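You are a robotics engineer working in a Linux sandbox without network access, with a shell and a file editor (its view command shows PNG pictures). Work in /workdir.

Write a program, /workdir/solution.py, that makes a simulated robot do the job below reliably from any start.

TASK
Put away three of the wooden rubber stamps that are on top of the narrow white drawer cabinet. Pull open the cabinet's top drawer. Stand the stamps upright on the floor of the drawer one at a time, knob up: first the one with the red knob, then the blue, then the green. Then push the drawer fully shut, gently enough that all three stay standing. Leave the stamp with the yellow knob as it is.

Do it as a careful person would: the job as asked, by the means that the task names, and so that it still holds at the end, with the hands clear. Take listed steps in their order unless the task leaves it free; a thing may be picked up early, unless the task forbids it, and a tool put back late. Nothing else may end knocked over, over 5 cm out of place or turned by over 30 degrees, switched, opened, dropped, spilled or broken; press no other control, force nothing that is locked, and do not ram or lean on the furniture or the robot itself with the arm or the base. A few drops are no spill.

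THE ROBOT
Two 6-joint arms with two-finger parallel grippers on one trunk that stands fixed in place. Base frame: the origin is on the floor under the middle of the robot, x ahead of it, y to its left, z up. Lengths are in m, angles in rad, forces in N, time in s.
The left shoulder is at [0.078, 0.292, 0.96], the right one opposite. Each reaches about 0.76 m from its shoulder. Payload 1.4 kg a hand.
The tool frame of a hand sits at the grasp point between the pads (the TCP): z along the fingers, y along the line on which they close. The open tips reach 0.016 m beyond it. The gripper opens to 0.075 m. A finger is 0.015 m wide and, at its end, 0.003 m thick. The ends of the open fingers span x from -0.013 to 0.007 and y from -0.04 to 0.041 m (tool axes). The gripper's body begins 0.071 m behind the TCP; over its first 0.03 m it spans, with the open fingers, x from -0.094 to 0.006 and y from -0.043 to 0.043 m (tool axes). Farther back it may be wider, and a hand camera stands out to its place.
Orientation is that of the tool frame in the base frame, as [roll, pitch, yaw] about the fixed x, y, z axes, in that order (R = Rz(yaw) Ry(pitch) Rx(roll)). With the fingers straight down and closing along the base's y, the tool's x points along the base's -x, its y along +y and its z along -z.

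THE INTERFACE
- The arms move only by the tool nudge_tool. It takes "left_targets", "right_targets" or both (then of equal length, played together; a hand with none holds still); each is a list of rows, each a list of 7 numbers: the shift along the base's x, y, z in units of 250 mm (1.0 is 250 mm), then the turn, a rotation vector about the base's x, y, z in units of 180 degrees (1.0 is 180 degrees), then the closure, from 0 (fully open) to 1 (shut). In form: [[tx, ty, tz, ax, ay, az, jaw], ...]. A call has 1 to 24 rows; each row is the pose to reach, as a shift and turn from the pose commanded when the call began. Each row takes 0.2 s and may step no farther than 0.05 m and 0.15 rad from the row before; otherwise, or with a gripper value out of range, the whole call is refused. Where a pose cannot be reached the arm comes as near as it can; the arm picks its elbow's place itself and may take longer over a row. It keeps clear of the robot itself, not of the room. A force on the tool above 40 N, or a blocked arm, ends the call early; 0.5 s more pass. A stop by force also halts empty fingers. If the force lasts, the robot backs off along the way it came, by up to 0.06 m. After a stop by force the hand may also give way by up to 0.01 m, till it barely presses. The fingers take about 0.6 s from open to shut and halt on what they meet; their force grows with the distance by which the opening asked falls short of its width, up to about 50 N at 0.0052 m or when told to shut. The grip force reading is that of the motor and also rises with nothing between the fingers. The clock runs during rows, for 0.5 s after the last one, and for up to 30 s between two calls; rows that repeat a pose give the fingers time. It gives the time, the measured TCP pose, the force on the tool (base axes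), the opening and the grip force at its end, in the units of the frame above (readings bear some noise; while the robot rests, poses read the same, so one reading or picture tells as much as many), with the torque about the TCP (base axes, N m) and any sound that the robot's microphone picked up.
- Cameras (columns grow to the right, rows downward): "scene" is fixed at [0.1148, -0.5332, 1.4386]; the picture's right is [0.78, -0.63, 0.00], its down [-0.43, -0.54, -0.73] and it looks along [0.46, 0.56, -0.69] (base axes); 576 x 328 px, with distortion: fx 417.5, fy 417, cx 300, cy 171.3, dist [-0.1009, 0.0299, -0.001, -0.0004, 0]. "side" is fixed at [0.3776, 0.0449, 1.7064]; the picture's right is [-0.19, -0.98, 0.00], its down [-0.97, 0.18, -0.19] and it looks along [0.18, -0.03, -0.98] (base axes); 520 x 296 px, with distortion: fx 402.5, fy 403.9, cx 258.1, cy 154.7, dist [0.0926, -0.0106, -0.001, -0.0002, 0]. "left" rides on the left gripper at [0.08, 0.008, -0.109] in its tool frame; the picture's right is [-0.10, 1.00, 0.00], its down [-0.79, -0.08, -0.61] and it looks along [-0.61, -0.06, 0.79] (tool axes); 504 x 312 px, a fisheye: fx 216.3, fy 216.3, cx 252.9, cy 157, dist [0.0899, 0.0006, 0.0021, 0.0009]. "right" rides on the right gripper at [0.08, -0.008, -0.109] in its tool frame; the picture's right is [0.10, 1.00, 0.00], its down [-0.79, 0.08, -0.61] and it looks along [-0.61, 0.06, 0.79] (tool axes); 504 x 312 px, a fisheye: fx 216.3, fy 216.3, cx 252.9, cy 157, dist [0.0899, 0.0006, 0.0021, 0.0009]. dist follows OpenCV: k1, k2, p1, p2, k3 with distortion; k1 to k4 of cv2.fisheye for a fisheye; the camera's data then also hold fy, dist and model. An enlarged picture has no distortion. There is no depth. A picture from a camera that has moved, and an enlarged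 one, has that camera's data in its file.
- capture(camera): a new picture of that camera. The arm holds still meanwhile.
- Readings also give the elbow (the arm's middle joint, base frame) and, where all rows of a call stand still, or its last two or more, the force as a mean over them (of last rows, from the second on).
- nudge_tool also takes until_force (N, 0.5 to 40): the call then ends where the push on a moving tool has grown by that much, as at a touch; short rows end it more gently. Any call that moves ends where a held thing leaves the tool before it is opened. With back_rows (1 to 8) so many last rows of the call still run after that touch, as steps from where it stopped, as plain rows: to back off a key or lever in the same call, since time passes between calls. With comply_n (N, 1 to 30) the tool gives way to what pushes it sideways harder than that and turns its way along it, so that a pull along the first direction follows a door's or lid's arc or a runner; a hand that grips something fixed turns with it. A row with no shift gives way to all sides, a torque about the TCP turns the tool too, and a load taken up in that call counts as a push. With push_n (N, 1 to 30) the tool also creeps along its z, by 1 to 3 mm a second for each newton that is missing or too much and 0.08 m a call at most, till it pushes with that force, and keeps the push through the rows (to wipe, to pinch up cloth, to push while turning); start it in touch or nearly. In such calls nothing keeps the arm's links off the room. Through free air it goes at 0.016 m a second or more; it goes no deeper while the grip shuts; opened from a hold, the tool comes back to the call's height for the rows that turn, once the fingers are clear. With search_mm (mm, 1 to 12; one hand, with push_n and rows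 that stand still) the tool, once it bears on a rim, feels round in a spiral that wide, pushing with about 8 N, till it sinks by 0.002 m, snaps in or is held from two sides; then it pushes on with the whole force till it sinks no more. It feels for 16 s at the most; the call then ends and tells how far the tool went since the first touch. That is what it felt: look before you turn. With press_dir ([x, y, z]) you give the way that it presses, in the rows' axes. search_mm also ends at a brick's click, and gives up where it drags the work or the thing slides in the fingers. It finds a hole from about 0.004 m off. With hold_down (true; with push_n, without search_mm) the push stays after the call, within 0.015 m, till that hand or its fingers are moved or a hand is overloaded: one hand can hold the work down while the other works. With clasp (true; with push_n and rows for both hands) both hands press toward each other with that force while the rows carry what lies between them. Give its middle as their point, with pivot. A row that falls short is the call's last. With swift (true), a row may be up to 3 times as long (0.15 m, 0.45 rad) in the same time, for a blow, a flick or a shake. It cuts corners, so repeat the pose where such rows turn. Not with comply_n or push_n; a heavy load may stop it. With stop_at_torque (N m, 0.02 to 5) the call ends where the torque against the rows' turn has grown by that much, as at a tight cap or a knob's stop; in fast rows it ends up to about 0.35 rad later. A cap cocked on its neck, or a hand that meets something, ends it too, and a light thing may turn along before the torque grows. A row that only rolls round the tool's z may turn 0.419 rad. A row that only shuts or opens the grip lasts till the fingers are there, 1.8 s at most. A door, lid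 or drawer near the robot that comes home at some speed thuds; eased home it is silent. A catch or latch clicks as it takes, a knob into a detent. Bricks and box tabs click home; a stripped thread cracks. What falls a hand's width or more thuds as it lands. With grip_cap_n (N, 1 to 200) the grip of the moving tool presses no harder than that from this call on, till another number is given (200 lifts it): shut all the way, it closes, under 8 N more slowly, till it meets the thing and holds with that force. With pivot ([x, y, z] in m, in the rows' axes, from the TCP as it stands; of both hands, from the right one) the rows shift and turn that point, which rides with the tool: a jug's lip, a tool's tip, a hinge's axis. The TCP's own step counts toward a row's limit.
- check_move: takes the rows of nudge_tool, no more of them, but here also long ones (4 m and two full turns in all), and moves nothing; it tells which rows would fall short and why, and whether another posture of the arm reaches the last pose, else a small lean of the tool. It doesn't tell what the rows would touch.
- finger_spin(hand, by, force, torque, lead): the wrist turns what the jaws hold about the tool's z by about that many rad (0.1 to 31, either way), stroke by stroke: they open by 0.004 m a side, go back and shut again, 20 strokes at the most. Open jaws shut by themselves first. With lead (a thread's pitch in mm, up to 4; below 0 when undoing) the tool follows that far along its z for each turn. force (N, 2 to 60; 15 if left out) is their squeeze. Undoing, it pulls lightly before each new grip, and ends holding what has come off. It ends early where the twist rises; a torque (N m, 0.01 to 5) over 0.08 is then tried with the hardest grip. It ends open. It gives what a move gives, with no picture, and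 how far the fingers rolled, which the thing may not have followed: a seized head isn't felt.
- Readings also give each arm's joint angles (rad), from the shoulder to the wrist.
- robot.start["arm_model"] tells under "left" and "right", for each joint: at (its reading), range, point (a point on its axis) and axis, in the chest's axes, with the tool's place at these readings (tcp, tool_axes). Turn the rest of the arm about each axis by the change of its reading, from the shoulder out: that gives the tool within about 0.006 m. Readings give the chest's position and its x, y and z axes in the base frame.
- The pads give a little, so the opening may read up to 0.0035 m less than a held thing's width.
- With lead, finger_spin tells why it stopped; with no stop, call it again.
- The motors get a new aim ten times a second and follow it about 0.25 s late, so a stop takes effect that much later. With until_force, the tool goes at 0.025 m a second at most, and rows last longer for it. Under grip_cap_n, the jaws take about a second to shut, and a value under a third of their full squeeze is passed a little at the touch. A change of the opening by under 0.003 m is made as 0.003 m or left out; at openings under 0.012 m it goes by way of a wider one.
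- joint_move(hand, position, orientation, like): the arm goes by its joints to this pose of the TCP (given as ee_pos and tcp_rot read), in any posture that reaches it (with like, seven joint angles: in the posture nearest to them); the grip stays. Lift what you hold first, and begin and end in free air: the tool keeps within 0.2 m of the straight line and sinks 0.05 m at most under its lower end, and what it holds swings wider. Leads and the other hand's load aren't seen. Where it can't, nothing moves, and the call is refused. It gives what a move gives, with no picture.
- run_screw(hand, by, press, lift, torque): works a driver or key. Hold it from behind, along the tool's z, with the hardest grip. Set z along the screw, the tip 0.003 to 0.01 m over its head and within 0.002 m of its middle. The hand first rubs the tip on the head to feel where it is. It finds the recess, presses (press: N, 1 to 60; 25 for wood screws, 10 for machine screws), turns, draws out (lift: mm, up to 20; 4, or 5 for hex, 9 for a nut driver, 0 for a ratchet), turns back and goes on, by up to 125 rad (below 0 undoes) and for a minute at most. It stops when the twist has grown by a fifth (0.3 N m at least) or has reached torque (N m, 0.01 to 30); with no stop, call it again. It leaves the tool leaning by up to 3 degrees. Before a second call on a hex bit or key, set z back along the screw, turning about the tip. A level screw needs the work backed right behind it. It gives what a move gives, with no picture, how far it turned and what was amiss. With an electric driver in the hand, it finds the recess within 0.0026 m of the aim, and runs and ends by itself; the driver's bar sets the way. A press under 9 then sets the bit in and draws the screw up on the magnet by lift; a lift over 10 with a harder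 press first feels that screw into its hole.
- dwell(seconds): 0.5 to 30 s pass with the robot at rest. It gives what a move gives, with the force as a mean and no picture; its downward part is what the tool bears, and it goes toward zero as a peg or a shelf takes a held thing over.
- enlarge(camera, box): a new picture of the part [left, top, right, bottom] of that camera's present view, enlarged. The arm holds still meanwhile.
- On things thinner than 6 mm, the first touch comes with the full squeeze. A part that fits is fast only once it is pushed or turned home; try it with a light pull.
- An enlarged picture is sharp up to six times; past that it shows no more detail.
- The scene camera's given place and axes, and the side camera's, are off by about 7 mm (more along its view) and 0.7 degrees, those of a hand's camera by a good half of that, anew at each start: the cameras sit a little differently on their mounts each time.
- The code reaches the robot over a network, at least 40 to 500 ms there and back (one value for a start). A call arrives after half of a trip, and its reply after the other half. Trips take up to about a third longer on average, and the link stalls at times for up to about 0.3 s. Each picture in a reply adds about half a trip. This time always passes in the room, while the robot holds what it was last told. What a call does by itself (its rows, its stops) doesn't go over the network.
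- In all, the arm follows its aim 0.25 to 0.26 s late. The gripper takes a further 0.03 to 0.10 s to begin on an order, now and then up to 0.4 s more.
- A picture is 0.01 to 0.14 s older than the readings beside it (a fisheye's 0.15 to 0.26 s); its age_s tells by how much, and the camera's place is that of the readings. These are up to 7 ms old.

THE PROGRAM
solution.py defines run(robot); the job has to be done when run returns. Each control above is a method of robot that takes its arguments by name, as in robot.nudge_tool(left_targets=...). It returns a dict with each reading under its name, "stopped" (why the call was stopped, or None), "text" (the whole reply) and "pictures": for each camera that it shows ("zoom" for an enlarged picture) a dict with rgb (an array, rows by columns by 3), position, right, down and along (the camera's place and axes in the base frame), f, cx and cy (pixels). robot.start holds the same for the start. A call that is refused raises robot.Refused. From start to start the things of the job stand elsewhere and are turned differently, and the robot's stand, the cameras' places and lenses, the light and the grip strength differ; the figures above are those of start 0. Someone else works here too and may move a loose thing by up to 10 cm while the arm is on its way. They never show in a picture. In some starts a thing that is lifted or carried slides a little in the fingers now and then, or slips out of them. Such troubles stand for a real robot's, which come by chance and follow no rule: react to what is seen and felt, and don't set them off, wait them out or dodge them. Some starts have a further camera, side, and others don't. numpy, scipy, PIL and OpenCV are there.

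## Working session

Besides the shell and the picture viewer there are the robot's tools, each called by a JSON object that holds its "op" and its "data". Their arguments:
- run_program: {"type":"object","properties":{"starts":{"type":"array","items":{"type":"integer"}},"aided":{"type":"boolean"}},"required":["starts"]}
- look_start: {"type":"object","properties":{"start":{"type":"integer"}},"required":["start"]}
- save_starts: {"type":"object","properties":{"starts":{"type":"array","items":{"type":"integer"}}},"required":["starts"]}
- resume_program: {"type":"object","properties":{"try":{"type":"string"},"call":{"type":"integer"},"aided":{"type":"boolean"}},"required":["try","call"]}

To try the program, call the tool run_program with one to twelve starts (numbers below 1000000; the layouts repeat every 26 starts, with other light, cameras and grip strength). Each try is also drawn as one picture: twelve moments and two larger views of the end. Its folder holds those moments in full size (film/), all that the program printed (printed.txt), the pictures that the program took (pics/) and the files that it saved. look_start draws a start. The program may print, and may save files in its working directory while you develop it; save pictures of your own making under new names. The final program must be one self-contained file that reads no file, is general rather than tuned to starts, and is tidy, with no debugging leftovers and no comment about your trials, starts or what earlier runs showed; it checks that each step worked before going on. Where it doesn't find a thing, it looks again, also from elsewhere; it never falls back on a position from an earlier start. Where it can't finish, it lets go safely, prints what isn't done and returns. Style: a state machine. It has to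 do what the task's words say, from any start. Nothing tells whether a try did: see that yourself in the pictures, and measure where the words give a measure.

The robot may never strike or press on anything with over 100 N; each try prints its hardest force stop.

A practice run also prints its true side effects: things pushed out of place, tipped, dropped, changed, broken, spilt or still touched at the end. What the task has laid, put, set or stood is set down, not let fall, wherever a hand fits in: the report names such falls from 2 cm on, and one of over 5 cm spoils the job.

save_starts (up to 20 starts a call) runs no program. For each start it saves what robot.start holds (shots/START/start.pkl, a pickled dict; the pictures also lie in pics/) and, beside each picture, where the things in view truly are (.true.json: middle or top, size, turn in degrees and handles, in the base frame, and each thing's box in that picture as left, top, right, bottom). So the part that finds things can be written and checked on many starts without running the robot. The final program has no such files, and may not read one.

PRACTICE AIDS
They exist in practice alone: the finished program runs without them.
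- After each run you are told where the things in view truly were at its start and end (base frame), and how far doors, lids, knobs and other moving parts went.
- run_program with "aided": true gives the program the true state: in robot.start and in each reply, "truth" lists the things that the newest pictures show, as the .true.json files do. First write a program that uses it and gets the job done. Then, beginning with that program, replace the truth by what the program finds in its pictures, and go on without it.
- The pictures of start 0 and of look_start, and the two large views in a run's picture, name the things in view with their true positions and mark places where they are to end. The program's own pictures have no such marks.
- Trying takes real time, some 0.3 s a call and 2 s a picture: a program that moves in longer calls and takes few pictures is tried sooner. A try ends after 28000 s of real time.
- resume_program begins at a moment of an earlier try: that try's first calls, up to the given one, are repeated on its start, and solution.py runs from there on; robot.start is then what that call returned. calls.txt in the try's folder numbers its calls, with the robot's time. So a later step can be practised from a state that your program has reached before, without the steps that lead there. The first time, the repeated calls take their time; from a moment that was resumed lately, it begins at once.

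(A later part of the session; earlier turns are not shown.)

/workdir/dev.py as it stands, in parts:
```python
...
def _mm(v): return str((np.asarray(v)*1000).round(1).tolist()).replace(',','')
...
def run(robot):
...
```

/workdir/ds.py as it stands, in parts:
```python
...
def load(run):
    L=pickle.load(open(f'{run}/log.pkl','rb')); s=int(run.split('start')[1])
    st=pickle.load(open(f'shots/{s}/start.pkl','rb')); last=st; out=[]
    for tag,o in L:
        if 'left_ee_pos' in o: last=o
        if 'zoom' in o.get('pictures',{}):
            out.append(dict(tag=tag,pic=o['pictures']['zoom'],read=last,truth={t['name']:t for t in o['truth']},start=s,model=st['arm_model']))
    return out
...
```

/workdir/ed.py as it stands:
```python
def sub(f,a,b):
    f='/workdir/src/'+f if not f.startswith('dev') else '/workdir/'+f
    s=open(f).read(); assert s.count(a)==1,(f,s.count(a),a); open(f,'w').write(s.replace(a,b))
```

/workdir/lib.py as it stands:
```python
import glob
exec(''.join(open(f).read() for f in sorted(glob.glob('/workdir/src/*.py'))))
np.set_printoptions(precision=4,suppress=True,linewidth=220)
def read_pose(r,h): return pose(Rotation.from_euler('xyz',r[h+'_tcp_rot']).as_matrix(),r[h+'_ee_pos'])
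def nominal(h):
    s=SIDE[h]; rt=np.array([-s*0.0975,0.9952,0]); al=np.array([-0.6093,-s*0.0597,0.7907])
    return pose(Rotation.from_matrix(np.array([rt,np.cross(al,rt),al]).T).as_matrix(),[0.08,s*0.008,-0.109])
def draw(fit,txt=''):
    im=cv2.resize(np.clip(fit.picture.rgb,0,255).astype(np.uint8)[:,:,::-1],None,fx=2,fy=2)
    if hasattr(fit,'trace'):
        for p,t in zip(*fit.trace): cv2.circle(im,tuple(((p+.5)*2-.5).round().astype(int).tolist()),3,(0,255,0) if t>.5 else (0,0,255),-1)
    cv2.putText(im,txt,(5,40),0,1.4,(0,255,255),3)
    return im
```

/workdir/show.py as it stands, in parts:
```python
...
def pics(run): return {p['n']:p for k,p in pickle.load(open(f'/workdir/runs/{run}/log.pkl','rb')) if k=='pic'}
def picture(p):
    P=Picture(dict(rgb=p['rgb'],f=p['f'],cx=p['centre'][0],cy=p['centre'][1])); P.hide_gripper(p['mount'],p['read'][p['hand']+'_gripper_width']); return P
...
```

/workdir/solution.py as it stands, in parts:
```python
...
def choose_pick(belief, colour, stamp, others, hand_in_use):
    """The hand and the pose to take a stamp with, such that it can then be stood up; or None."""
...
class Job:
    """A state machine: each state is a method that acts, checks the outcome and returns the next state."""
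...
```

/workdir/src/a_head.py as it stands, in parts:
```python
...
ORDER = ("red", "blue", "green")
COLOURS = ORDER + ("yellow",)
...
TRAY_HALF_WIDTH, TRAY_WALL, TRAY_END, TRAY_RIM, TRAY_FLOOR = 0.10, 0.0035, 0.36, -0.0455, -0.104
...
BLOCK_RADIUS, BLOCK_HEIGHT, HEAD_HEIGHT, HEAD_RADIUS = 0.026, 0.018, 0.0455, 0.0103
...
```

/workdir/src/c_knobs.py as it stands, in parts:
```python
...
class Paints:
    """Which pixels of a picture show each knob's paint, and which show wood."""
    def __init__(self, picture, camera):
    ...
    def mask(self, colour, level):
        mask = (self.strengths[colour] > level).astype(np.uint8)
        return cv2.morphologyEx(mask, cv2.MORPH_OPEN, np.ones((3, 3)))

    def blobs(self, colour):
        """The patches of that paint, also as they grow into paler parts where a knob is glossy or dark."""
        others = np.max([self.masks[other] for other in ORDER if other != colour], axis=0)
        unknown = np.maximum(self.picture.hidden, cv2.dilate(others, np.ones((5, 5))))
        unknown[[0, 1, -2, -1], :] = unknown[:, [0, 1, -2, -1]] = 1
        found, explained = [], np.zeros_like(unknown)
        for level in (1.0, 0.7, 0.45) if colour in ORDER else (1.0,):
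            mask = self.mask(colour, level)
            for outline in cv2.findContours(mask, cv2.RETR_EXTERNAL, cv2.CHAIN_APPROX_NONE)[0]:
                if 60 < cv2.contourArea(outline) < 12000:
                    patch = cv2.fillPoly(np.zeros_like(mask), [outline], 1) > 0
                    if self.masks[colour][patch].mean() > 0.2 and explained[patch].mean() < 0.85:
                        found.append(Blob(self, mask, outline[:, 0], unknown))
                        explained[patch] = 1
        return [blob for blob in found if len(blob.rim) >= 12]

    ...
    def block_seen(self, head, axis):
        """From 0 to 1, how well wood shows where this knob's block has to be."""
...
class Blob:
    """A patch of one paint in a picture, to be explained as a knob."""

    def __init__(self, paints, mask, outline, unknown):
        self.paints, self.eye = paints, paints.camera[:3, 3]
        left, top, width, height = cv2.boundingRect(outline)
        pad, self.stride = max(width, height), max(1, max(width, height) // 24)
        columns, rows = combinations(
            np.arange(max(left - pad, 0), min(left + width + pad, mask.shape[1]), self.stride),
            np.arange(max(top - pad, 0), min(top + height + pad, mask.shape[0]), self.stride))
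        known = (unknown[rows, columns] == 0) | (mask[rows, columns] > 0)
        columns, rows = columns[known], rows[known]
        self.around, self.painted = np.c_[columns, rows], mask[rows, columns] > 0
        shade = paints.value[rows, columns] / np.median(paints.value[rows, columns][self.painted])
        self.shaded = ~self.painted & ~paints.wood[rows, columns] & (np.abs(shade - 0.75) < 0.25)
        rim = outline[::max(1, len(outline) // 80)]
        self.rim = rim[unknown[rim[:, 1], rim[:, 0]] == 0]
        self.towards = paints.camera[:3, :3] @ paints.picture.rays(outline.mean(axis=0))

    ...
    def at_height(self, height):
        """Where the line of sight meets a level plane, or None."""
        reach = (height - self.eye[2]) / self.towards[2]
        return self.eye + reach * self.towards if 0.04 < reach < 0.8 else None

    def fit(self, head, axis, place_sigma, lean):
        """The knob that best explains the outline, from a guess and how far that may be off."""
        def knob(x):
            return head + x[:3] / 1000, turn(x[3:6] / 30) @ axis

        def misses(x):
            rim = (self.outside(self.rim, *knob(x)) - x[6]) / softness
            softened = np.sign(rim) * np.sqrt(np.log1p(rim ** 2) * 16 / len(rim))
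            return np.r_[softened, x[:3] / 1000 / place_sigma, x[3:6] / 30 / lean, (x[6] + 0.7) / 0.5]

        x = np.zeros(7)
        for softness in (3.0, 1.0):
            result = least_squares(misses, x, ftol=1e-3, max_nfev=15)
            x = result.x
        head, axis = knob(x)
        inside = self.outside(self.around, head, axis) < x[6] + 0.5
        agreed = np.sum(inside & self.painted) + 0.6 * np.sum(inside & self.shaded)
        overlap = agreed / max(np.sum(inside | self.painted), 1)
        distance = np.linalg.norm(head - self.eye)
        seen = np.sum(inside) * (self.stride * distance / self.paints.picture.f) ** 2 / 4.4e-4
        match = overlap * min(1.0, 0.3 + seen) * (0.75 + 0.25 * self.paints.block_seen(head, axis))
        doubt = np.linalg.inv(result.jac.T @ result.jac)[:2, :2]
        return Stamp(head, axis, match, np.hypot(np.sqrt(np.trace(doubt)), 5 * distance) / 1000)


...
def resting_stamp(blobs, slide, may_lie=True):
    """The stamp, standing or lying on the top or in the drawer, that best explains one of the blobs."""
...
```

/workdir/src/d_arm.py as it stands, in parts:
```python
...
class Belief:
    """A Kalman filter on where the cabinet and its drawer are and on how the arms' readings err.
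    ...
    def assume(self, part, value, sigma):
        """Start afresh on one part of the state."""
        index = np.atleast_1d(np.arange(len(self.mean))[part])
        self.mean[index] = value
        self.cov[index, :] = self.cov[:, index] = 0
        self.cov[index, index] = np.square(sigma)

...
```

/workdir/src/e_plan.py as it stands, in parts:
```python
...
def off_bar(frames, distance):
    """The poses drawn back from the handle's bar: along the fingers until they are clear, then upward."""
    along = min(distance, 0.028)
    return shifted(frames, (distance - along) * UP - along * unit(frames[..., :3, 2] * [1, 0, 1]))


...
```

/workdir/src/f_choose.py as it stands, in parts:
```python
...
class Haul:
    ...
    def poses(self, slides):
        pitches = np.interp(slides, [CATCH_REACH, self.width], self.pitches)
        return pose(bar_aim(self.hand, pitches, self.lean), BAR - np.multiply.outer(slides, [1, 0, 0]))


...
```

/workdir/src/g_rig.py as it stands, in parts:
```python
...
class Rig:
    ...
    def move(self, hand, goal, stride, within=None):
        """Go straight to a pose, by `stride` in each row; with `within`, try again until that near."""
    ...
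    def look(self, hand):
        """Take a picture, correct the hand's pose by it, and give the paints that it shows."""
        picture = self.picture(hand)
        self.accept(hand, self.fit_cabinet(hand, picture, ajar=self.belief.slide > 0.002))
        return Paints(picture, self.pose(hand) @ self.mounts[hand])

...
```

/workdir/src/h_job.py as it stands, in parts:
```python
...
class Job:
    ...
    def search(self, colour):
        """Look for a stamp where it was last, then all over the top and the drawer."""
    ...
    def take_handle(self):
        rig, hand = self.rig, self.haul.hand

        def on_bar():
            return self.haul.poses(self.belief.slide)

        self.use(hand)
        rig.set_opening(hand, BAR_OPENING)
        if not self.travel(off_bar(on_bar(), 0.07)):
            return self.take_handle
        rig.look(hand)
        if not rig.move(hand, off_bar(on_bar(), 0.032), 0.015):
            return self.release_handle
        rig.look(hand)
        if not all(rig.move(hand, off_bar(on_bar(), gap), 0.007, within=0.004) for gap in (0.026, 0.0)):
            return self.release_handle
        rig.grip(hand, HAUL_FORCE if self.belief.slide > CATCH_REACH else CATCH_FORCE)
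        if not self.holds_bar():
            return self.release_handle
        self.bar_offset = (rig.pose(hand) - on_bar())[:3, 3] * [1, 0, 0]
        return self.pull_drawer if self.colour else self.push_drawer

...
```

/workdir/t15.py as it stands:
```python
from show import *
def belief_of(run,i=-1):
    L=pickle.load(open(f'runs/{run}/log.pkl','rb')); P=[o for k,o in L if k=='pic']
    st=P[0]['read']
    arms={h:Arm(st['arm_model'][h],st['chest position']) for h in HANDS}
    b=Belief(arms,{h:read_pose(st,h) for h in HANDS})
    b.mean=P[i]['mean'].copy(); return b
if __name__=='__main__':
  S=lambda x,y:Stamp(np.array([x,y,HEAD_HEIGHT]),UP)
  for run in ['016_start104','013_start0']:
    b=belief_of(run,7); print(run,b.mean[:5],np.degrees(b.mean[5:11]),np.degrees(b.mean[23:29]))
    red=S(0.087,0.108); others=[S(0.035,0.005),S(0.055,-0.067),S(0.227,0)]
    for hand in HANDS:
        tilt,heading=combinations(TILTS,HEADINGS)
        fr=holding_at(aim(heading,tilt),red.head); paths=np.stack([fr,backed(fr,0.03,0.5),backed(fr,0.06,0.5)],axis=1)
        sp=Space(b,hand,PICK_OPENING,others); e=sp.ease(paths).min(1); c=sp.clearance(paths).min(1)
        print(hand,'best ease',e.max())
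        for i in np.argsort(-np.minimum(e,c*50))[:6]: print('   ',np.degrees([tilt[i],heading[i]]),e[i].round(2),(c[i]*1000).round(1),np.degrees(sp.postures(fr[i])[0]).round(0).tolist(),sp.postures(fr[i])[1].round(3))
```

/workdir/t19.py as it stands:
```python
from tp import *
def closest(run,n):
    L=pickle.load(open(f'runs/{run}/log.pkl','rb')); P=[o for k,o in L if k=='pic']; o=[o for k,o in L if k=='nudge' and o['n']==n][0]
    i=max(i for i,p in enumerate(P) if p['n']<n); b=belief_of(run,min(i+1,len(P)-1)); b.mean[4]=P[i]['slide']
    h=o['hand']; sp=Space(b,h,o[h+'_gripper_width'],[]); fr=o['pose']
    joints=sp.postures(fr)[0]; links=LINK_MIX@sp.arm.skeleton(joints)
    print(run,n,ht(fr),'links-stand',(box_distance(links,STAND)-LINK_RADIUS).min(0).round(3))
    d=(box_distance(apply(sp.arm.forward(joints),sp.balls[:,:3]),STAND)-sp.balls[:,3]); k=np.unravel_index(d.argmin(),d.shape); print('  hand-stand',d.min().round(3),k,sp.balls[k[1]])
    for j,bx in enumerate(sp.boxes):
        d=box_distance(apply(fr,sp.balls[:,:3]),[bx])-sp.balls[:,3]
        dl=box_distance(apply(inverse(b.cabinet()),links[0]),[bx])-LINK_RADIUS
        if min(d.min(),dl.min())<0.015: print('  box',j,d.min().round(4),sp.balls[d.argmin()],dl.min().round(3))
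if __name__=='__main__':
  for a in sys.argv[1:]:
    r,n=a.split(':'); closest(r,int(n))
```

```bash
cd /workdir; export OMP_NUM_THREADS=1; python - <<'EOF'
from ed import sub
sub('dev.py',"_N[0]=0\n    try","_N[0]=0; _L.append(('start',{k:v for k,v in robot.start.items() if k!='pictures'}))\n    try")
s=open('t15.py').read()
s=s.replace("    st=P[0]['read']\n","    st=L[0][1] if L[0][0]=='start' else P[0]['read']\n    if 'arm_model' not in st: st=pickle.load(open('shots/%s/start.pkl'%run.split('start')[1],'rb'))\n")
open('t15.py','w').write(s)
EOF
python t19.py 021_start8:150 021_start8:152 021_start7:140
```

```text
021_start8 150 [90, 22] links-stand [0.077 0.029 0.001 0.011 0.02 ]
  hand-stand 0.033 (np.int64(1), np.int64(81)) [-0.044  0.    -0.165  0.04 ]
021_start8 152 [90, 23] links-stand [0.06  0.016 0.006 0.017 0.027]
  hand-stand 0.048 (np.int64(1), np.int64(81)) [-0.044  0.    -0.165  0.04 ]
  box 4 0.01 [ 0.006  -0.0401 -0.047   0.    ] 0.139
021_start7 140 [90, 36] links-stand [0.079 0.026 0.007 0.015 0.026]
  hand-stand 0.047 (np.int64(0), np.int64(81)) [-0.044  0.    -0.165  0.04 ]
```

```bash
cd /workdir; export OMP_NUM_THREADS=1; python - <<'EOF'
import glob,re,collections
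import numpy as np
S=collections.defaultdict(list)
for r in sorted(glob.glob('runs/01[3-9]_*')+glob.glob('runs/02*')):
    st=None;k=0
    for l in open(r+'/log.txt'):
        if l.startswith('=='): st=l.split()[1]+('_None' if l.split()[2]=='None' else ''); k=0
        m=re.search(r'LOOK . ok=(\w+) sup([\d.]+) n(\d+)',l)
        if m: k+=1; S[st,min(k,2)].append((float(m[2]),int(m[3]),r[5:]))
for k,v in S.items(): print(k,len(v),sorted(v)[:4],'minn',min(x[1] for x in v))
EOF
cat > t17.py <<'EOF'
from show import *
for n in (63,69,78):
    p=pics('021_start11')[n]; P=picture(p); pa=Paints(P,p['pose']@p['mount'])
    print(n,resting_stamp(pa.blobs('red'),0.26))
    for b in pa.blobs('red'):
        m=b.at_height(TRAY_FLOOR+HEAD_RADIUS); ax=np.array([1.,0,0])
        s=b.fit(m+0.005*ax,ax,np.array([0.05, 0.05, 0.0012]),np.array([0.2, 0.2, 2.0])); print('   ',len(b.rim),s,pa.block_seen(s.head,s.axis))
EOF
python t17.py
```

```text
('find_cabinet', 1) 47 [(0.77, 273, '018_start42'), (0.77, 301, '019_start1'), (0.78, 280, '019_start4'), (0.79, 287, '019_start6')] minn 257
('find_stamps', 1) 47 [(0.73, 329, '019_start4'), (0.78, 338, '016_start20019'), (0.82, 337, '015_start22'), (0.82, 352, '014_start15')] minn 308
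('take_handle', 1) 59 [(0.53, 290, '019_start4'), (0.55, 324, '013_start21'), (0.56, 280, '013_start18'), (0.58, 314, '016_start5013')] minn 262
('take_handle', 2) 59 [(0.56, 252, '016_start1007'), (0.56, 266, '013_start18'), (0.56, 269, '014_start15'), (0.56, 275, '019_start4')] minn 236
('gauge_drawer', 1) 56 [(0.58, 131, '015_start22'), (0.6, 148, '016_start654321'), (0.6, 371, '013_start21'), (0.63, 134, '013_start18')] minn 131
('locate', 1) 273 [(0.67, 324, '019_start2'), (0.68, 423, '015_start24'), (0.69, 326, '019_start2'), (0.69, 403, '021_start10')] minn 219
('approach', 1) 141 [(0.63, 129, '016_start33'), (0.63, 184, '013_start21'), (0.63, 197, '016_start1007'), (0.64, 209, '017_start104')] minn 114
('approach', 2) 128 [(0.15, 201, '017_start130'), (0.49, 206, '018_start156'), (0.52, 128, '019_start3'), (0.53, 116, '017_start130')] minn 28
('set_down', 1) 113 [(0.57, 162, '019_start4'), (0.58, 99, '017_start104'), (0.62, 138, '018_start130'), (0.62, 171, '017_start130')] minn 96
('take_handle_None', 1) 37 [(0.57, 133, '021_start7'), (0.6, 140, '016_start654321'), (0.65, 139, '013_start18'), (0.68, 135, '016_start28')] minn 131
('take_handle_None', 2) 37 [(0.39, 88, '021_start7'), (0.57, 107, '015_start25'), (0.58, 102, '015_start19'), (0.64, 107, '015_start22')] minn 88
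('gauge_drawer_None', 1) 37 [(0.42, 280, '013_start18'), (0.64, 355, '018_start130'), (0.66, 352, '017_start156'), (0.66, 354, '018_start156')] minn 126
('find_cabinet', 2) 1 [(0.8, 270, '016_start20019')] minn 270
('locate', 2) 101 [(0.7, 406, '019_start6'), (0.7, 408, '019_start6'), (0.71, 284, '019_start4'), (0.71, 307, '019_start4')] minn 189
63 None
    72 Stamp(head=array([-0.0629,  0.0541, -0.0936]), axis=array([ 0.9999, -0.0103,  0.0111]), match=np.float64(0.4084507042253521), sigma=np.float64(0.0021442541675333144)) 1.0
    122 Stamp(head=array([-0.1054,  0.0662, -0.0937]), axis=array([0.1215, 0.9925, 0.0147]), match=np.float64(0.48175432052716655), sigma=np.float64(0.0020047170715415978)) 0.6788511749347259
69 None
    93 Stamp(head=array([-0.0634,  0.0545, -0.0935]), axis=array([ 0.9809, -0.0959,  0.1695]), match=np.float64(0.3963746223564955), sigma=np.float64(0.0019170450121554692)) 1.0
    149 Stamp(head=array([-0.1061,  0.05  , -0.0936]), axis=array([ 0.1363, -0.9831, -0.1223]), match=np.float64(0.4103910391039104), sigma=np.float64(0.0017806021496788453)) 0.44554455445544555
78 None
    89 Stamp(head=array([-0.0638,  0.0542, -0.0936]), axis=array([ 0.9969, -0.0713,  0.0345]), match=np.float64(0.583655540842884), sigma=np.float64(0.0017665159854894398)) 0.9944751381215471
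    84 Stamp(head=array([-0.1152,  0.05  , -0.0937]), axis=array([-0.2948, -0.95  ,  0.1026]), match=np.float64(0.17736963556193872), sigma=np.float64(0.0018702110123657485)) 0.5839416058394161
    93 Stamp(head=array([-0.1134,  0.0674, -0.0937]), axis=array([-0.06  ,  0.9928, -0.1039]), match=np.float64(0.20843272446056488), sigma=np.float64(0.001957371257956687)) 0.6435643564356436
```

```bash
cd /workdir; export OMP_NUM_THREADS=1; cat > t20.py <<'EOF'
from show import *
import sys
out={}
runs=sorted(glob.glob('runs/01[6-9]_*')+glob.glob('runs/021*'))
for r in runs[int(sys.argv[2])::2]:
    for n,p in pics(r[5:]).items():
        if 'pose' not in p: continue
        P=picture(p); pa=Paints(P,p['pose']@p['mount'])
        for c in COLOURS:
            s=resting_stamp(pa.blobs(c),p['slide'],c in ORDER)
            out[r[5:],n,c]=None if s is None else (s.head,s.axis,s.match,s.sigma)
pickle.dump(out,open(sys.argv[1]+sys.argv[2]+'.pkl','wb'))
EOF
time (python t20.py reg_old 0 & python t20.py reg_old 1; wait)
```

```text
real	1m25.291s
user	2m14.634s
sys	0m0.938s
```

```bash
cd /workdir; export OMP_NUM_THREADS=1; cat > e1.py <<'EOF'
from ed import sub
sub('c_knobs.py','''found.append(Blob(self, mask, outline[:, 0], unknown))''','''found.append(Blob(self, mask, patch, outline[:, 0], unknown))''')
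sub('c_knobs.py','''def __init__(self, paints, mask, outline, unknown):''','''def __init__(self, paints, mask, patch, outline, unknown):''')
sub('c_knobs.py','''        self.around, self.painted = np.c_[columns, rows], mask[rows, columns] > 0
        shade = paints.value[rows, columns] / np.median(paints.value[rows, columns][self.painted])
''','''        self.around, self.painted = np.c_[columns, rows], mask[rows, columns] > 0
        self.own = self.painted & patch[rows, columns]
        shade = paints.value[rows, columns] / np.median(paints.value[patch])
''')
sub('c_knobs.py','''np.sum(inside | self.painted), 1)''','''np.sum(inside | self.own), 1)''')
sub('h_job.py','''        rig.look(hand)
        if not rig.move(hand, off_bar(on_bar(), 0.032), 0.015):
            return self.release_handle
        rig.look(hand)
        if not all(rig.move(hand, off_bar(on_bar(), gap), 0.007, within=0.004) for gap in (0.026, 0.0)):
            return self.release_handle
''','''        if self.belief.slide > 0:
            self.belief.assume(Belief.SLIDE, self.belief.slide, 0.012)
        if not in_sight():
            return self.gauge_drawer
        if not (rig.move(hand, off_bar(on_bar(), 0.032), 0.015) and in_sight()):
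            return self.release_handle
        if not all(rig.move(hand, off_bar(on_bar(), gap), 0.007, within=0.004) for gap in (0.026, 0.0)):
            return self.release_handle
''')
sub('h_job.py','''            return self.haul.poses(self.belief.slide)

''','''            return self.haul.poses(self.belief.slide)

        def in_sight():
            rig.look(hand)
            return rig.cabinet_seen or self.visits["take_handle", self.colour] > 3

''')
EOF
python e1.py; (python t20.py reg_new 0 & python t20.py reg_new 1; wait); cat > t21.py <<'EOF'
import pickle,sys,numpy as np
ld=lambda n:{**pickle.load(open(n+'0.pkl','rb')),**pickle.load(open(n+'1.pkl','rb'))}
A,B=ld(sys.argv[1]),ld(sys.argv[2]); f=lambda s:None if s is None else f"{(s[0]*1000).round()} {s[1].round(1)} m{s[2]:.2f} s{s[3]*1000:.1f}"
good=lambda s:s is not None and s[2]>0.8 and s[3]<=0.006
print(len(A),sum(map(good,A.values())),sum(map(good,B.values())))
for k in sorted(A):
    a,b=A[k],B[k]
    if (good(a)!=good(b) and (a is None or b is None or abs(a[2]-b[2])>0.05)) or (a and b and (good(a) or good(b)) and np.linalg.norm(a[0]-b[0])>0.004): print(k,f(a),'->',f(b))
EOF
python t21.py reg_old reg_new
```

```text
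3152 1399 1403
('016_start5013', 98, 'blue') [-81.   4. -59.] [-0. -0.  1.] m0.81 s2.1 -> [-54.  26. -94.] [0.8 0.6 0.1] m0.85 s4.3
('021_start11', 78, 'red') None -> [-64.  54. -94.] [ 1.  -0.1  0. ] m0.86 s1.8
('021_start11', 84, 'red') None -> [-64.  54. -93.] [ 1.  -0.1  0. ] m0.85 s1.6
('021_start11', 90, 'red') None -> [-89.  58. -59.] [-0.  0.  1.] m0.82 s1.7
('021_start11', 105, 'red') None -> [-105.   68.  -94.] [0.2 1.  0. ] m0.83 s2.9
```

```bash
cd /workdir; export OMP_NUM_THREADS=1; cat > e1.py <<'EOF'
from ed import sub
sub('c_knobs.py','''found.append(Blob(self, mask, patch, outline[:, 0], unknown))''','''found.append(Blob(self, mask, outline[:, 0], unknown))''')
sub('c_knobs.py','''def __init__(self, paints, mask, patch, outline, unknown):''','''def __init__(self, paints, mask, outline, unknown):''')
sub('c_knobs.py','''        self.own = self.painted & patch[rows, columns]
        shade = paints.value[rows, columns] / np.median(paints.value[patch])
''','''        shade = paints.value[rows, columns] / np.median(paints.value[rows, columns][self.painted])
''')
sub('c_knobs.py','''np.sum(inside | self.own), 1)''','''np.sum(inside | self.painted), 1)''')
EOF
python e1.py; python - <<'EOF'
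import pickle,numpy as np
ld=lambda n:{**pickle.load(open(n+'0.pkl','rb')),**pickle.load(open(n+'1.pkl','rb'))}
A=ld('reg_old')
for c in ('red','blue','green','yellow'):
    for nm,sel in (('top',lambda s:s[0][2]>0.03),('drawer',lambda s:-0.07<s[0][2]<-0.03),('lying',lambda s:s[1][2]<0.9)):
        m=np.array([s[2] for k,s in A.items() if k[2]==c and s is not None and sel(s)])
        if len(m): print(c,nm,len(m),np.percentile(m,[0,5,25,50]).round(2))
print([(k,(s[0]*1000).round(),round(s[2],2)) for k,s in A.items() if s is not None and s[1][2]<0.9 and k[0][:3] not in('019','020','021')])
EOF
cat > x_moved.py <<'EOF'


_approach0=Job.approach
_rng=np.random.default_rng(3)
def _approach(job):
    if job.visits['approach',job.colour]==1:
        s=job.stamps[job.colour]
        for _ in range(50):
            a=_rng.uniform(0,6.28); d=_rng.choice([0.008,0.015,0.03,0.05,0.08])*np.array([np.cos(a),np.sin(a),0])
            f=replace(s,head=s.head+d)
            if not(0.025<f.head[0]<0.11 and abs(f.head[1])<0.115): continue
            c=choose_pick(job.belief,job.colour,f,job.others,job.hand)
            if c and c[0]==job.hand:
                job.stamps[job.colour]=f; job.goal=c[1]; print('FAKE',job.colour,_mm(d)); break
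    return _approach0(job)
_approach.__name__='approach'
Job.approach=_approach
EOF
cat src/*.py dev.py x_moved.py > solution.py; python -c "import solution"
```

```text
red top 202 [0.71 0.87 0.94 0.96]
red drawer 211 [0.74 0.88 0.9  0.92]
blue top 301 [0.72 0.9  0.94 0.96]
blue drawer 91 [0.69 0.79 0.86 0.9 ]
blue lying 26 [0.68 0.69 0.79 0.94]
green top 411 [0.69 0.9  0.96 0.96]
green drawer 33 [0.69 0.73 0.82 0.86]
green lying 1 [0.87 0.87 0.87 0.87]
yellow top 414 [0.69 0.76 0.85 0.89]
[(('016_start77777', 11, 'blue'), array([134.,  79.,  10.]), np.float64(0.73)), (('017_start104', 100, 'green'), array([38., 30., 10.]), np.float64(0.87))]
```

{"op": "run_program", "data": {"starts": [13,14,16]}}

```text
start 13: the program ran to its end; ended at 230 s after 152 calls; force stops 0; side effects: none; picture: runs/022_start13/film.png
truly, at the start (base frame, m): top drawer middle [0.665, 0.08, 0.537], slid to 0.0 (shut 0.0, open 0.315); thanks stamp middle [0.601, 0.15, 0.648], turned -116.0 degrees; for you stamp middle [0.59, 0.005, 0.648], turned 43.0 degrees; hello stamp middle [0.645, -0.02, 0.648], turned -90.0 degrees; green-backed scouring sponge middle [0.48, 0.325, 0.756]; wooden gift tag middle [0.36, 0.455, 0.741], turned -85.0 degrees; paint brush middle [0.53, 0.396, 0.745], turned 3.0 degrees; paint pot lid middle [0.62, 0.335, 0.776], turned -90.0 degrees; paint pot middle [0.62, 0.335, 0.76], turned -90.0 degrees; wooden plaque middle [0.49, 0.485, 0.743], turned -86.0 degrees; wooden gift tag middle [0.365, 0.55, 0.741], turned -96.0 degrees; rinsing jar middle [0.72, 0.335, 0.782], turned -90.0 degrees
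truly, at the end (base frame, m): top drawer middle [0.665, 0.08, 0.537], slid to 0.0 (shut 0.0, open 0.315); thanks stamp middle [0.72, 0.136, 0.543], turned -71.0 degrees; for you stamp middle [0.627, 0.078, 0.543], turned 67.0 degrees; hello stamp middle [0.73, 0.019, 0.543], turned -120.0 degrees; wooden gift tag middle [0.36, 0.455, 0.741], turned -85.0 degrees; green-backed scouring sponge middle [0.48, 0.325, 0.756]; wooden gift tag middle [0.365, 0.55, 0.741], turned -96.0 degrees; paint brush middle [0.53, 0.396, 0.745], turned 3.0 degrees; wooden plaque middle [0.49, 0.485, 0.743], turned -86.0 degrees; paint pot lid middle [0.62, 0.335, 0.776], turned -90.0 degrees; paint pot middle [0.62, 0.335, 0.76], turned -90.0 degrees; eraser middle [0.5, 0.61, 0.745], turned -22.0 degrees; paper folding stick middle [0.385, 0.675, 0.743], turned -4.0 degrees; glue stick cap middle [0.505, 0.685, 0.816], turned -90.0 degrees; rinsing jar middle [0.72, 0.335, 0.782], turned -90.0 degrees; glue stick middle [0.505, 0.685, 0.778], turned -90.0 degrees
truly, parts that move: top drawer slides from 0 (shut) to 315 (open) mm: 0 at the start, 0 to 220.9 on the way, 0 at the end; second drawer slides from 0 (shut) to 315 (open) mm: 0 at the start, 0 to 0 on the way, 0 at the end; third drawer slides from 0 (shut) to 315 (open) mm: 0 at the start, 0 to 0 on the way, 0 at the end; fourth drawer slides from 0 (shut) to 315 (open) mm: 0 at the start, 0 to 0 on the way, 0 at the end; gold ink pad lid turns from 0 (shut) to 120 (open) degrees: -0 at the start, -0 to -0 on the way, -0 at the end; fifth drawer slides from 0 (shut) to 315 (open) mm: 0 at the start, 0 to 0 on the way, 0 at the end
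FAKE red [6.9 4.1 0.0]
FAKE blue [4.7 -14.2 0.0]
FAKE green [-7.0 -3.9 0.0]
The red, blue and green stamps stand in the top drawer, and it is shut.

start 14: the program ran to its end; ended at 256 s after 150 calls; force stops 0; side effects: none; picture: runs/022_start14/film.png
truly, at the start (base frame, m): top drawer middle [0.715, 0.08, 0.537], slid to 0.0 (shut 0.0, open 0.315); thanks stamp middle [0.634, 0.166, 0.648], turned 135.0 degrees; for you stamp middle [0.639, 0.092, 0.648], turned -151.0 degrees; hello stamp middle [0.688, 0.03, 0.648], turned -49.0 degrees; green-backed scouring sponge middle [0.53, 0.325, 0.756]; wooden gift tag middle [0.41, 0.455, 0.741], turned -85.0 degrees; paint brush middle [0.58, 0.396, 0.745], turned 3.0 degrees; wooden plaque middle [0.54, 0.485, 0.743], turned -86.0 degrees; paint pot lid middle [0.67, 0.335, 0.776], turned -90.0 degrees; wooden gift tag middle [0.415, 0.55, 0.741], turned -96.0 degrees; paint pot middle [0.67, 0.335, 0.76], turned -90.0 degrees; eraser middle [0.55, 0.61, 0.745], turned -22.0 degrees; rinsing jar middle [0.77, 0.335, 0.782], turned -90.0 degrees; gold ink pad lid middle [0.74, 0.467, 0.755], turned to -0.0 degrees (shut 0.0, open 120.0); paper folding stick middle [0.435, 0.675, 0.743], turned -4.0 degrees; gold ink pad middle [0.744, 0.467, 0.746], turned -90.0 degrees
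truly, at the end (base frame, m): top drawer middle [0.715, 0.08, 0.537], slid to 0.0 (shut 0.0, open 0.315); thanks stamp middle [0.804, 0.135, 0.543], turned 172.0 degrees; for you stamp middle [0.774, 0.079, 0.543], turned -159.0 degrees; hello stamp middle [0.816, 0.018, 0.543], turned -79.0 degrees; wooden gift tag middle [0.41, 0.455, 0.741], turned -85.0 degrees; green-backed scouring sponge middle [0.53, 0.325, 0.756]; wooden gift tag middle [0.415, 0.55, 0.741], turned -96.0 degrees; wooden plaque middle [0.54, 0.485, 0.743], turned -86.0 degrees; paint brush middle [0.58, 0.396, 0.745], turned 3.0 degrees; paint pot lid middle [0.67, 0.335, 0.776], turned -90.0 degrees; paint pot middle [0.67, 0.335, 0.76], turned -90.0 degrees; eraser middle [0.55, 0.61, 0.745], turned -22.0 degrees; paper folding stick middle [0.435, 0.675, 0.743], turned -4.0 degrees; glue stick cap middle [0.555, 0.685, 0.816], turned -90.0 degrees
truly, parts that move: top drawer slides from 0 (shut) to 315 (open) mm: 0 at the start, 0 to 258.1 on the way, 0 at the end; gold ink pad lid turns from 0 (shut) to 120 (open) degrees: -0 at the start, -0 to -0 on the way, -0 at the end; second drawer slides from 0 (shut) to 315 (open) mm: 0 at the start, 0 to 0 on the way, 0 at the end; third drawer slides from 0 (shut) to 315 (open) mm: 0 at the start, 0 to 0 on the way, 0 at the end; fourth drawer slides from 0 (shut) to 315 (open) mm: 0 at the start, 0 to 0 on the way, 0 at the end; fifth drawer slides from 0 (shut) to 315 (open) mm: 0 at the start, 0 to 0 on the way, 0 at the end
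FAKE red [6.9 4.1 0.0]
FAKE blue [4.7 -14.2 0.0]
FAKE green [-7.0 -3.9 0.0]
The red, blue and green stamps stand in the top drawer, and it is shut.

start 16: the program ran to its end; ended at 252 s after 167 calls; force stops 0; side effects: none; picture: runs/022_start16/film.png
truly, at the start (base frame, m): top drawer middle [0.715, 0.08, 0.537], slid to 0.0 (shut 0.0, open 0.315); thanks stamp middle [0.618, 0.204, 0.648], turned 0.0 degrees; for you stamp middle [0.617, 0.06, 0.648], turned 169.0 degrees; hello stamp middle [0.643, -0.046, 0.648], turned 17.0 degrees; green-backed scouring sponge middle [0.53, 0.325, 0.756]; wooden gift tag middle [0.41, 0.455, 0.741], turned -85.0 degrees; paint brush middle [0.58, 0.396, 0.745], turned 3.0 degrees; paint pot lid middle [0.67, 0.335, 0.776], turned -90.0 degrees; wooden plaque middle [0.54, 0.485, 0.743], turned -86.0 degrees; paint pot middle [0.67, 0.335, 0.76], turned -90.0 degrees; wooden gift tag middle [0.415, 0.55, 0.741], turned -96.0 degrees; rinsing jar middle [0.77, 0.335, 0.782], turned -90.0 degrees; eraser middle [0.55, 0.61, 0.745], turned -22.0 degrees; gold ink pad lid middle [0.74, 0.467, 0.755], turned to -0.0 degrees (shut 0.0, open 120.0); gold ink pad middle [0.744, 0.467, 0.746], turned -90.0 degrees
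truly, at the end (base frame, m): top drawer middle [0.715, 0.08, 0.537], slid to 0.0 (shut 0.0, open 0.315); thanks stamp middle [0.818, 0.138, 0.543], turned 1.0 degrees; for you stamp middle [0.781, 0.076, 0.543], turned 162.0 degrees; hello stamp middle [0.753, 0.025, 0.543], turned 3.0 degrees; wooden gift tag middle [0.41, 0.455, 0.741], turned -85.0 degrees; green-backed scouring sponge middle [0.53, 0.325, 0.756]; wooden gift tag middle [0.415, 0.55, 0.741], turned -96.0 degrees; wooden plaque middle [0.54, 0.485, 0.743], turned -86.0 degrees; paint brush middle [0.58, 0.396, 0.745], turned 3.0 degrees; paint pot lid middle [0.67, 0.335, 0.776], turned -90.0 degrees; paint pot middle [0.67, 0.335, 0.76], turned -90.0 degrees; eraser middle [0.55, 0.61, 0.745], turned -22.0 degrees; paper folding stick middle [0.435, 0.675, 0.743], turned -4.0 degrees; glue stick cap middle [0.555, 0.685, 0.816], turned -90.0 degrees
truly, parts that move: top drawer slides from 0 (shut) to 315 (open) mm: 0 at the start, 0 to 262.3 on the way, 0 at the end; gold ink pad lid turns from 0 (shut) to 120 (open) degrees: -0 at the start, -0 to -0 on the way, -0 at the end; second drawer slides from 0 (shut) to 315 (open) mm: 0 at the start, 0 to 0 on the way, 0 at the end; third drawer slides from 0 (shut) to 315 (open) mm: 0 at the start, 0 to 0 on the way, 0 at the end; fourth drawer slides from 0 (shut) to 315 (open) mm: 0 at the start, 0 to 0 on the way, 0 at the end
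FAKE red [48.1 -13.7 0.0]
FAKE blue [15.0 0.1 0.0]
FAKE green [-5.9 13.8 0.0]
The red, blue and green stamps stand in the top drawer, and it is shut.
```

```bash
cd /workdir; export OMP_NUM_THREADS=1; python - <<'EOF'
import json,glob
for s in range(26):
    T={}
    for f in glob.glob(f'shots/{s}/pics/*.true.json'):
        d=json.load(open(f)); d=d if isinstance(d,list) else d.get('things',d)
        for t in d: T[t['name']]=t
    if s==0: print(T['top drawer'])
    m=T['top drawer']['middle']; fx=m[0]-0.12
    g=lambda n:[round((T[n]['middle'][0]-fx)*1000),round((T[n]['middle'][1]-m[1])*1000)] if n in T else None
    print(s,round(fx,3),m[1],[g(n+' stamp') for n in('thanks','for you','hello','congrats')])
EOF
```

```text
{'name': 'top drawer', 'centre': [0.765, -0.02, 0.537], 'handles': [[0.607, -0.02, 0.552]], 'moves': 'slides', 'axis': [-1.0, 0.0, 0.0], 'now': 0.0, 'shut_open': [0.0, 0.315], 'box': [172, 151, 251, 178]}Traceback (most recent call last):
  File "<stdin>", line 8, in <module>
KeyError: 'middle'
```

```bash
cd /workdir; ls; wc -l src/*; cat mk.sh
```

```text
am1.py
am2.py
ba1.py
ba2.py
base.py
bl.py
bl2.py
dev.py
ds.py
e1.py
ed.py
exp1.py
exp2.py
exp3.py
exp4.py
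exp5.py
fing1.py
grid.py
h_new.txt
h_old.txt
k1.py
k2.py
k3.py
k4.py
k5.py
k6.py
kin.py
lib.py
mk.sh
mont.py
old1
old2
p1.py
pics
plot.py
probe.py
reg.pkl
reg_new0.pkl
reg_new1.pkl
reg_old0.pkl
reg_old1.pkl
runs
shots
show.py
sm.py
solution.py
src
start0
summ.py
t1.py
t10.py
t11.py
t12.py
t13.py
t14.py
t15.py
t16.py
t17.py
t18.py
t19.py
t2.py
t20.py
t21.py
t3.py
t4.py
t4.txt
t5.py
t6.py
t7.py
t8.py
t9.py
tl.py
tp.py
tp1.txt
tp2.txt
v
x_fault.py
x_fault2.py
x_moved.py
x_pivot.py
x_pull.py
  111 src/a_head.py
  293 src/b_edges.py
  199 src/c_knobs.py
  137 src/d_arm.py
  160 src/e_plan.py
  153 src/f_choose.py
  147 src/g_rig.py
  368 src/h_job.py
 1568 total
cd /workdir; cat src/*.py dev.py > solution.py; python3 -c "import ast;ast.parse(open('solution.py').read())"
```

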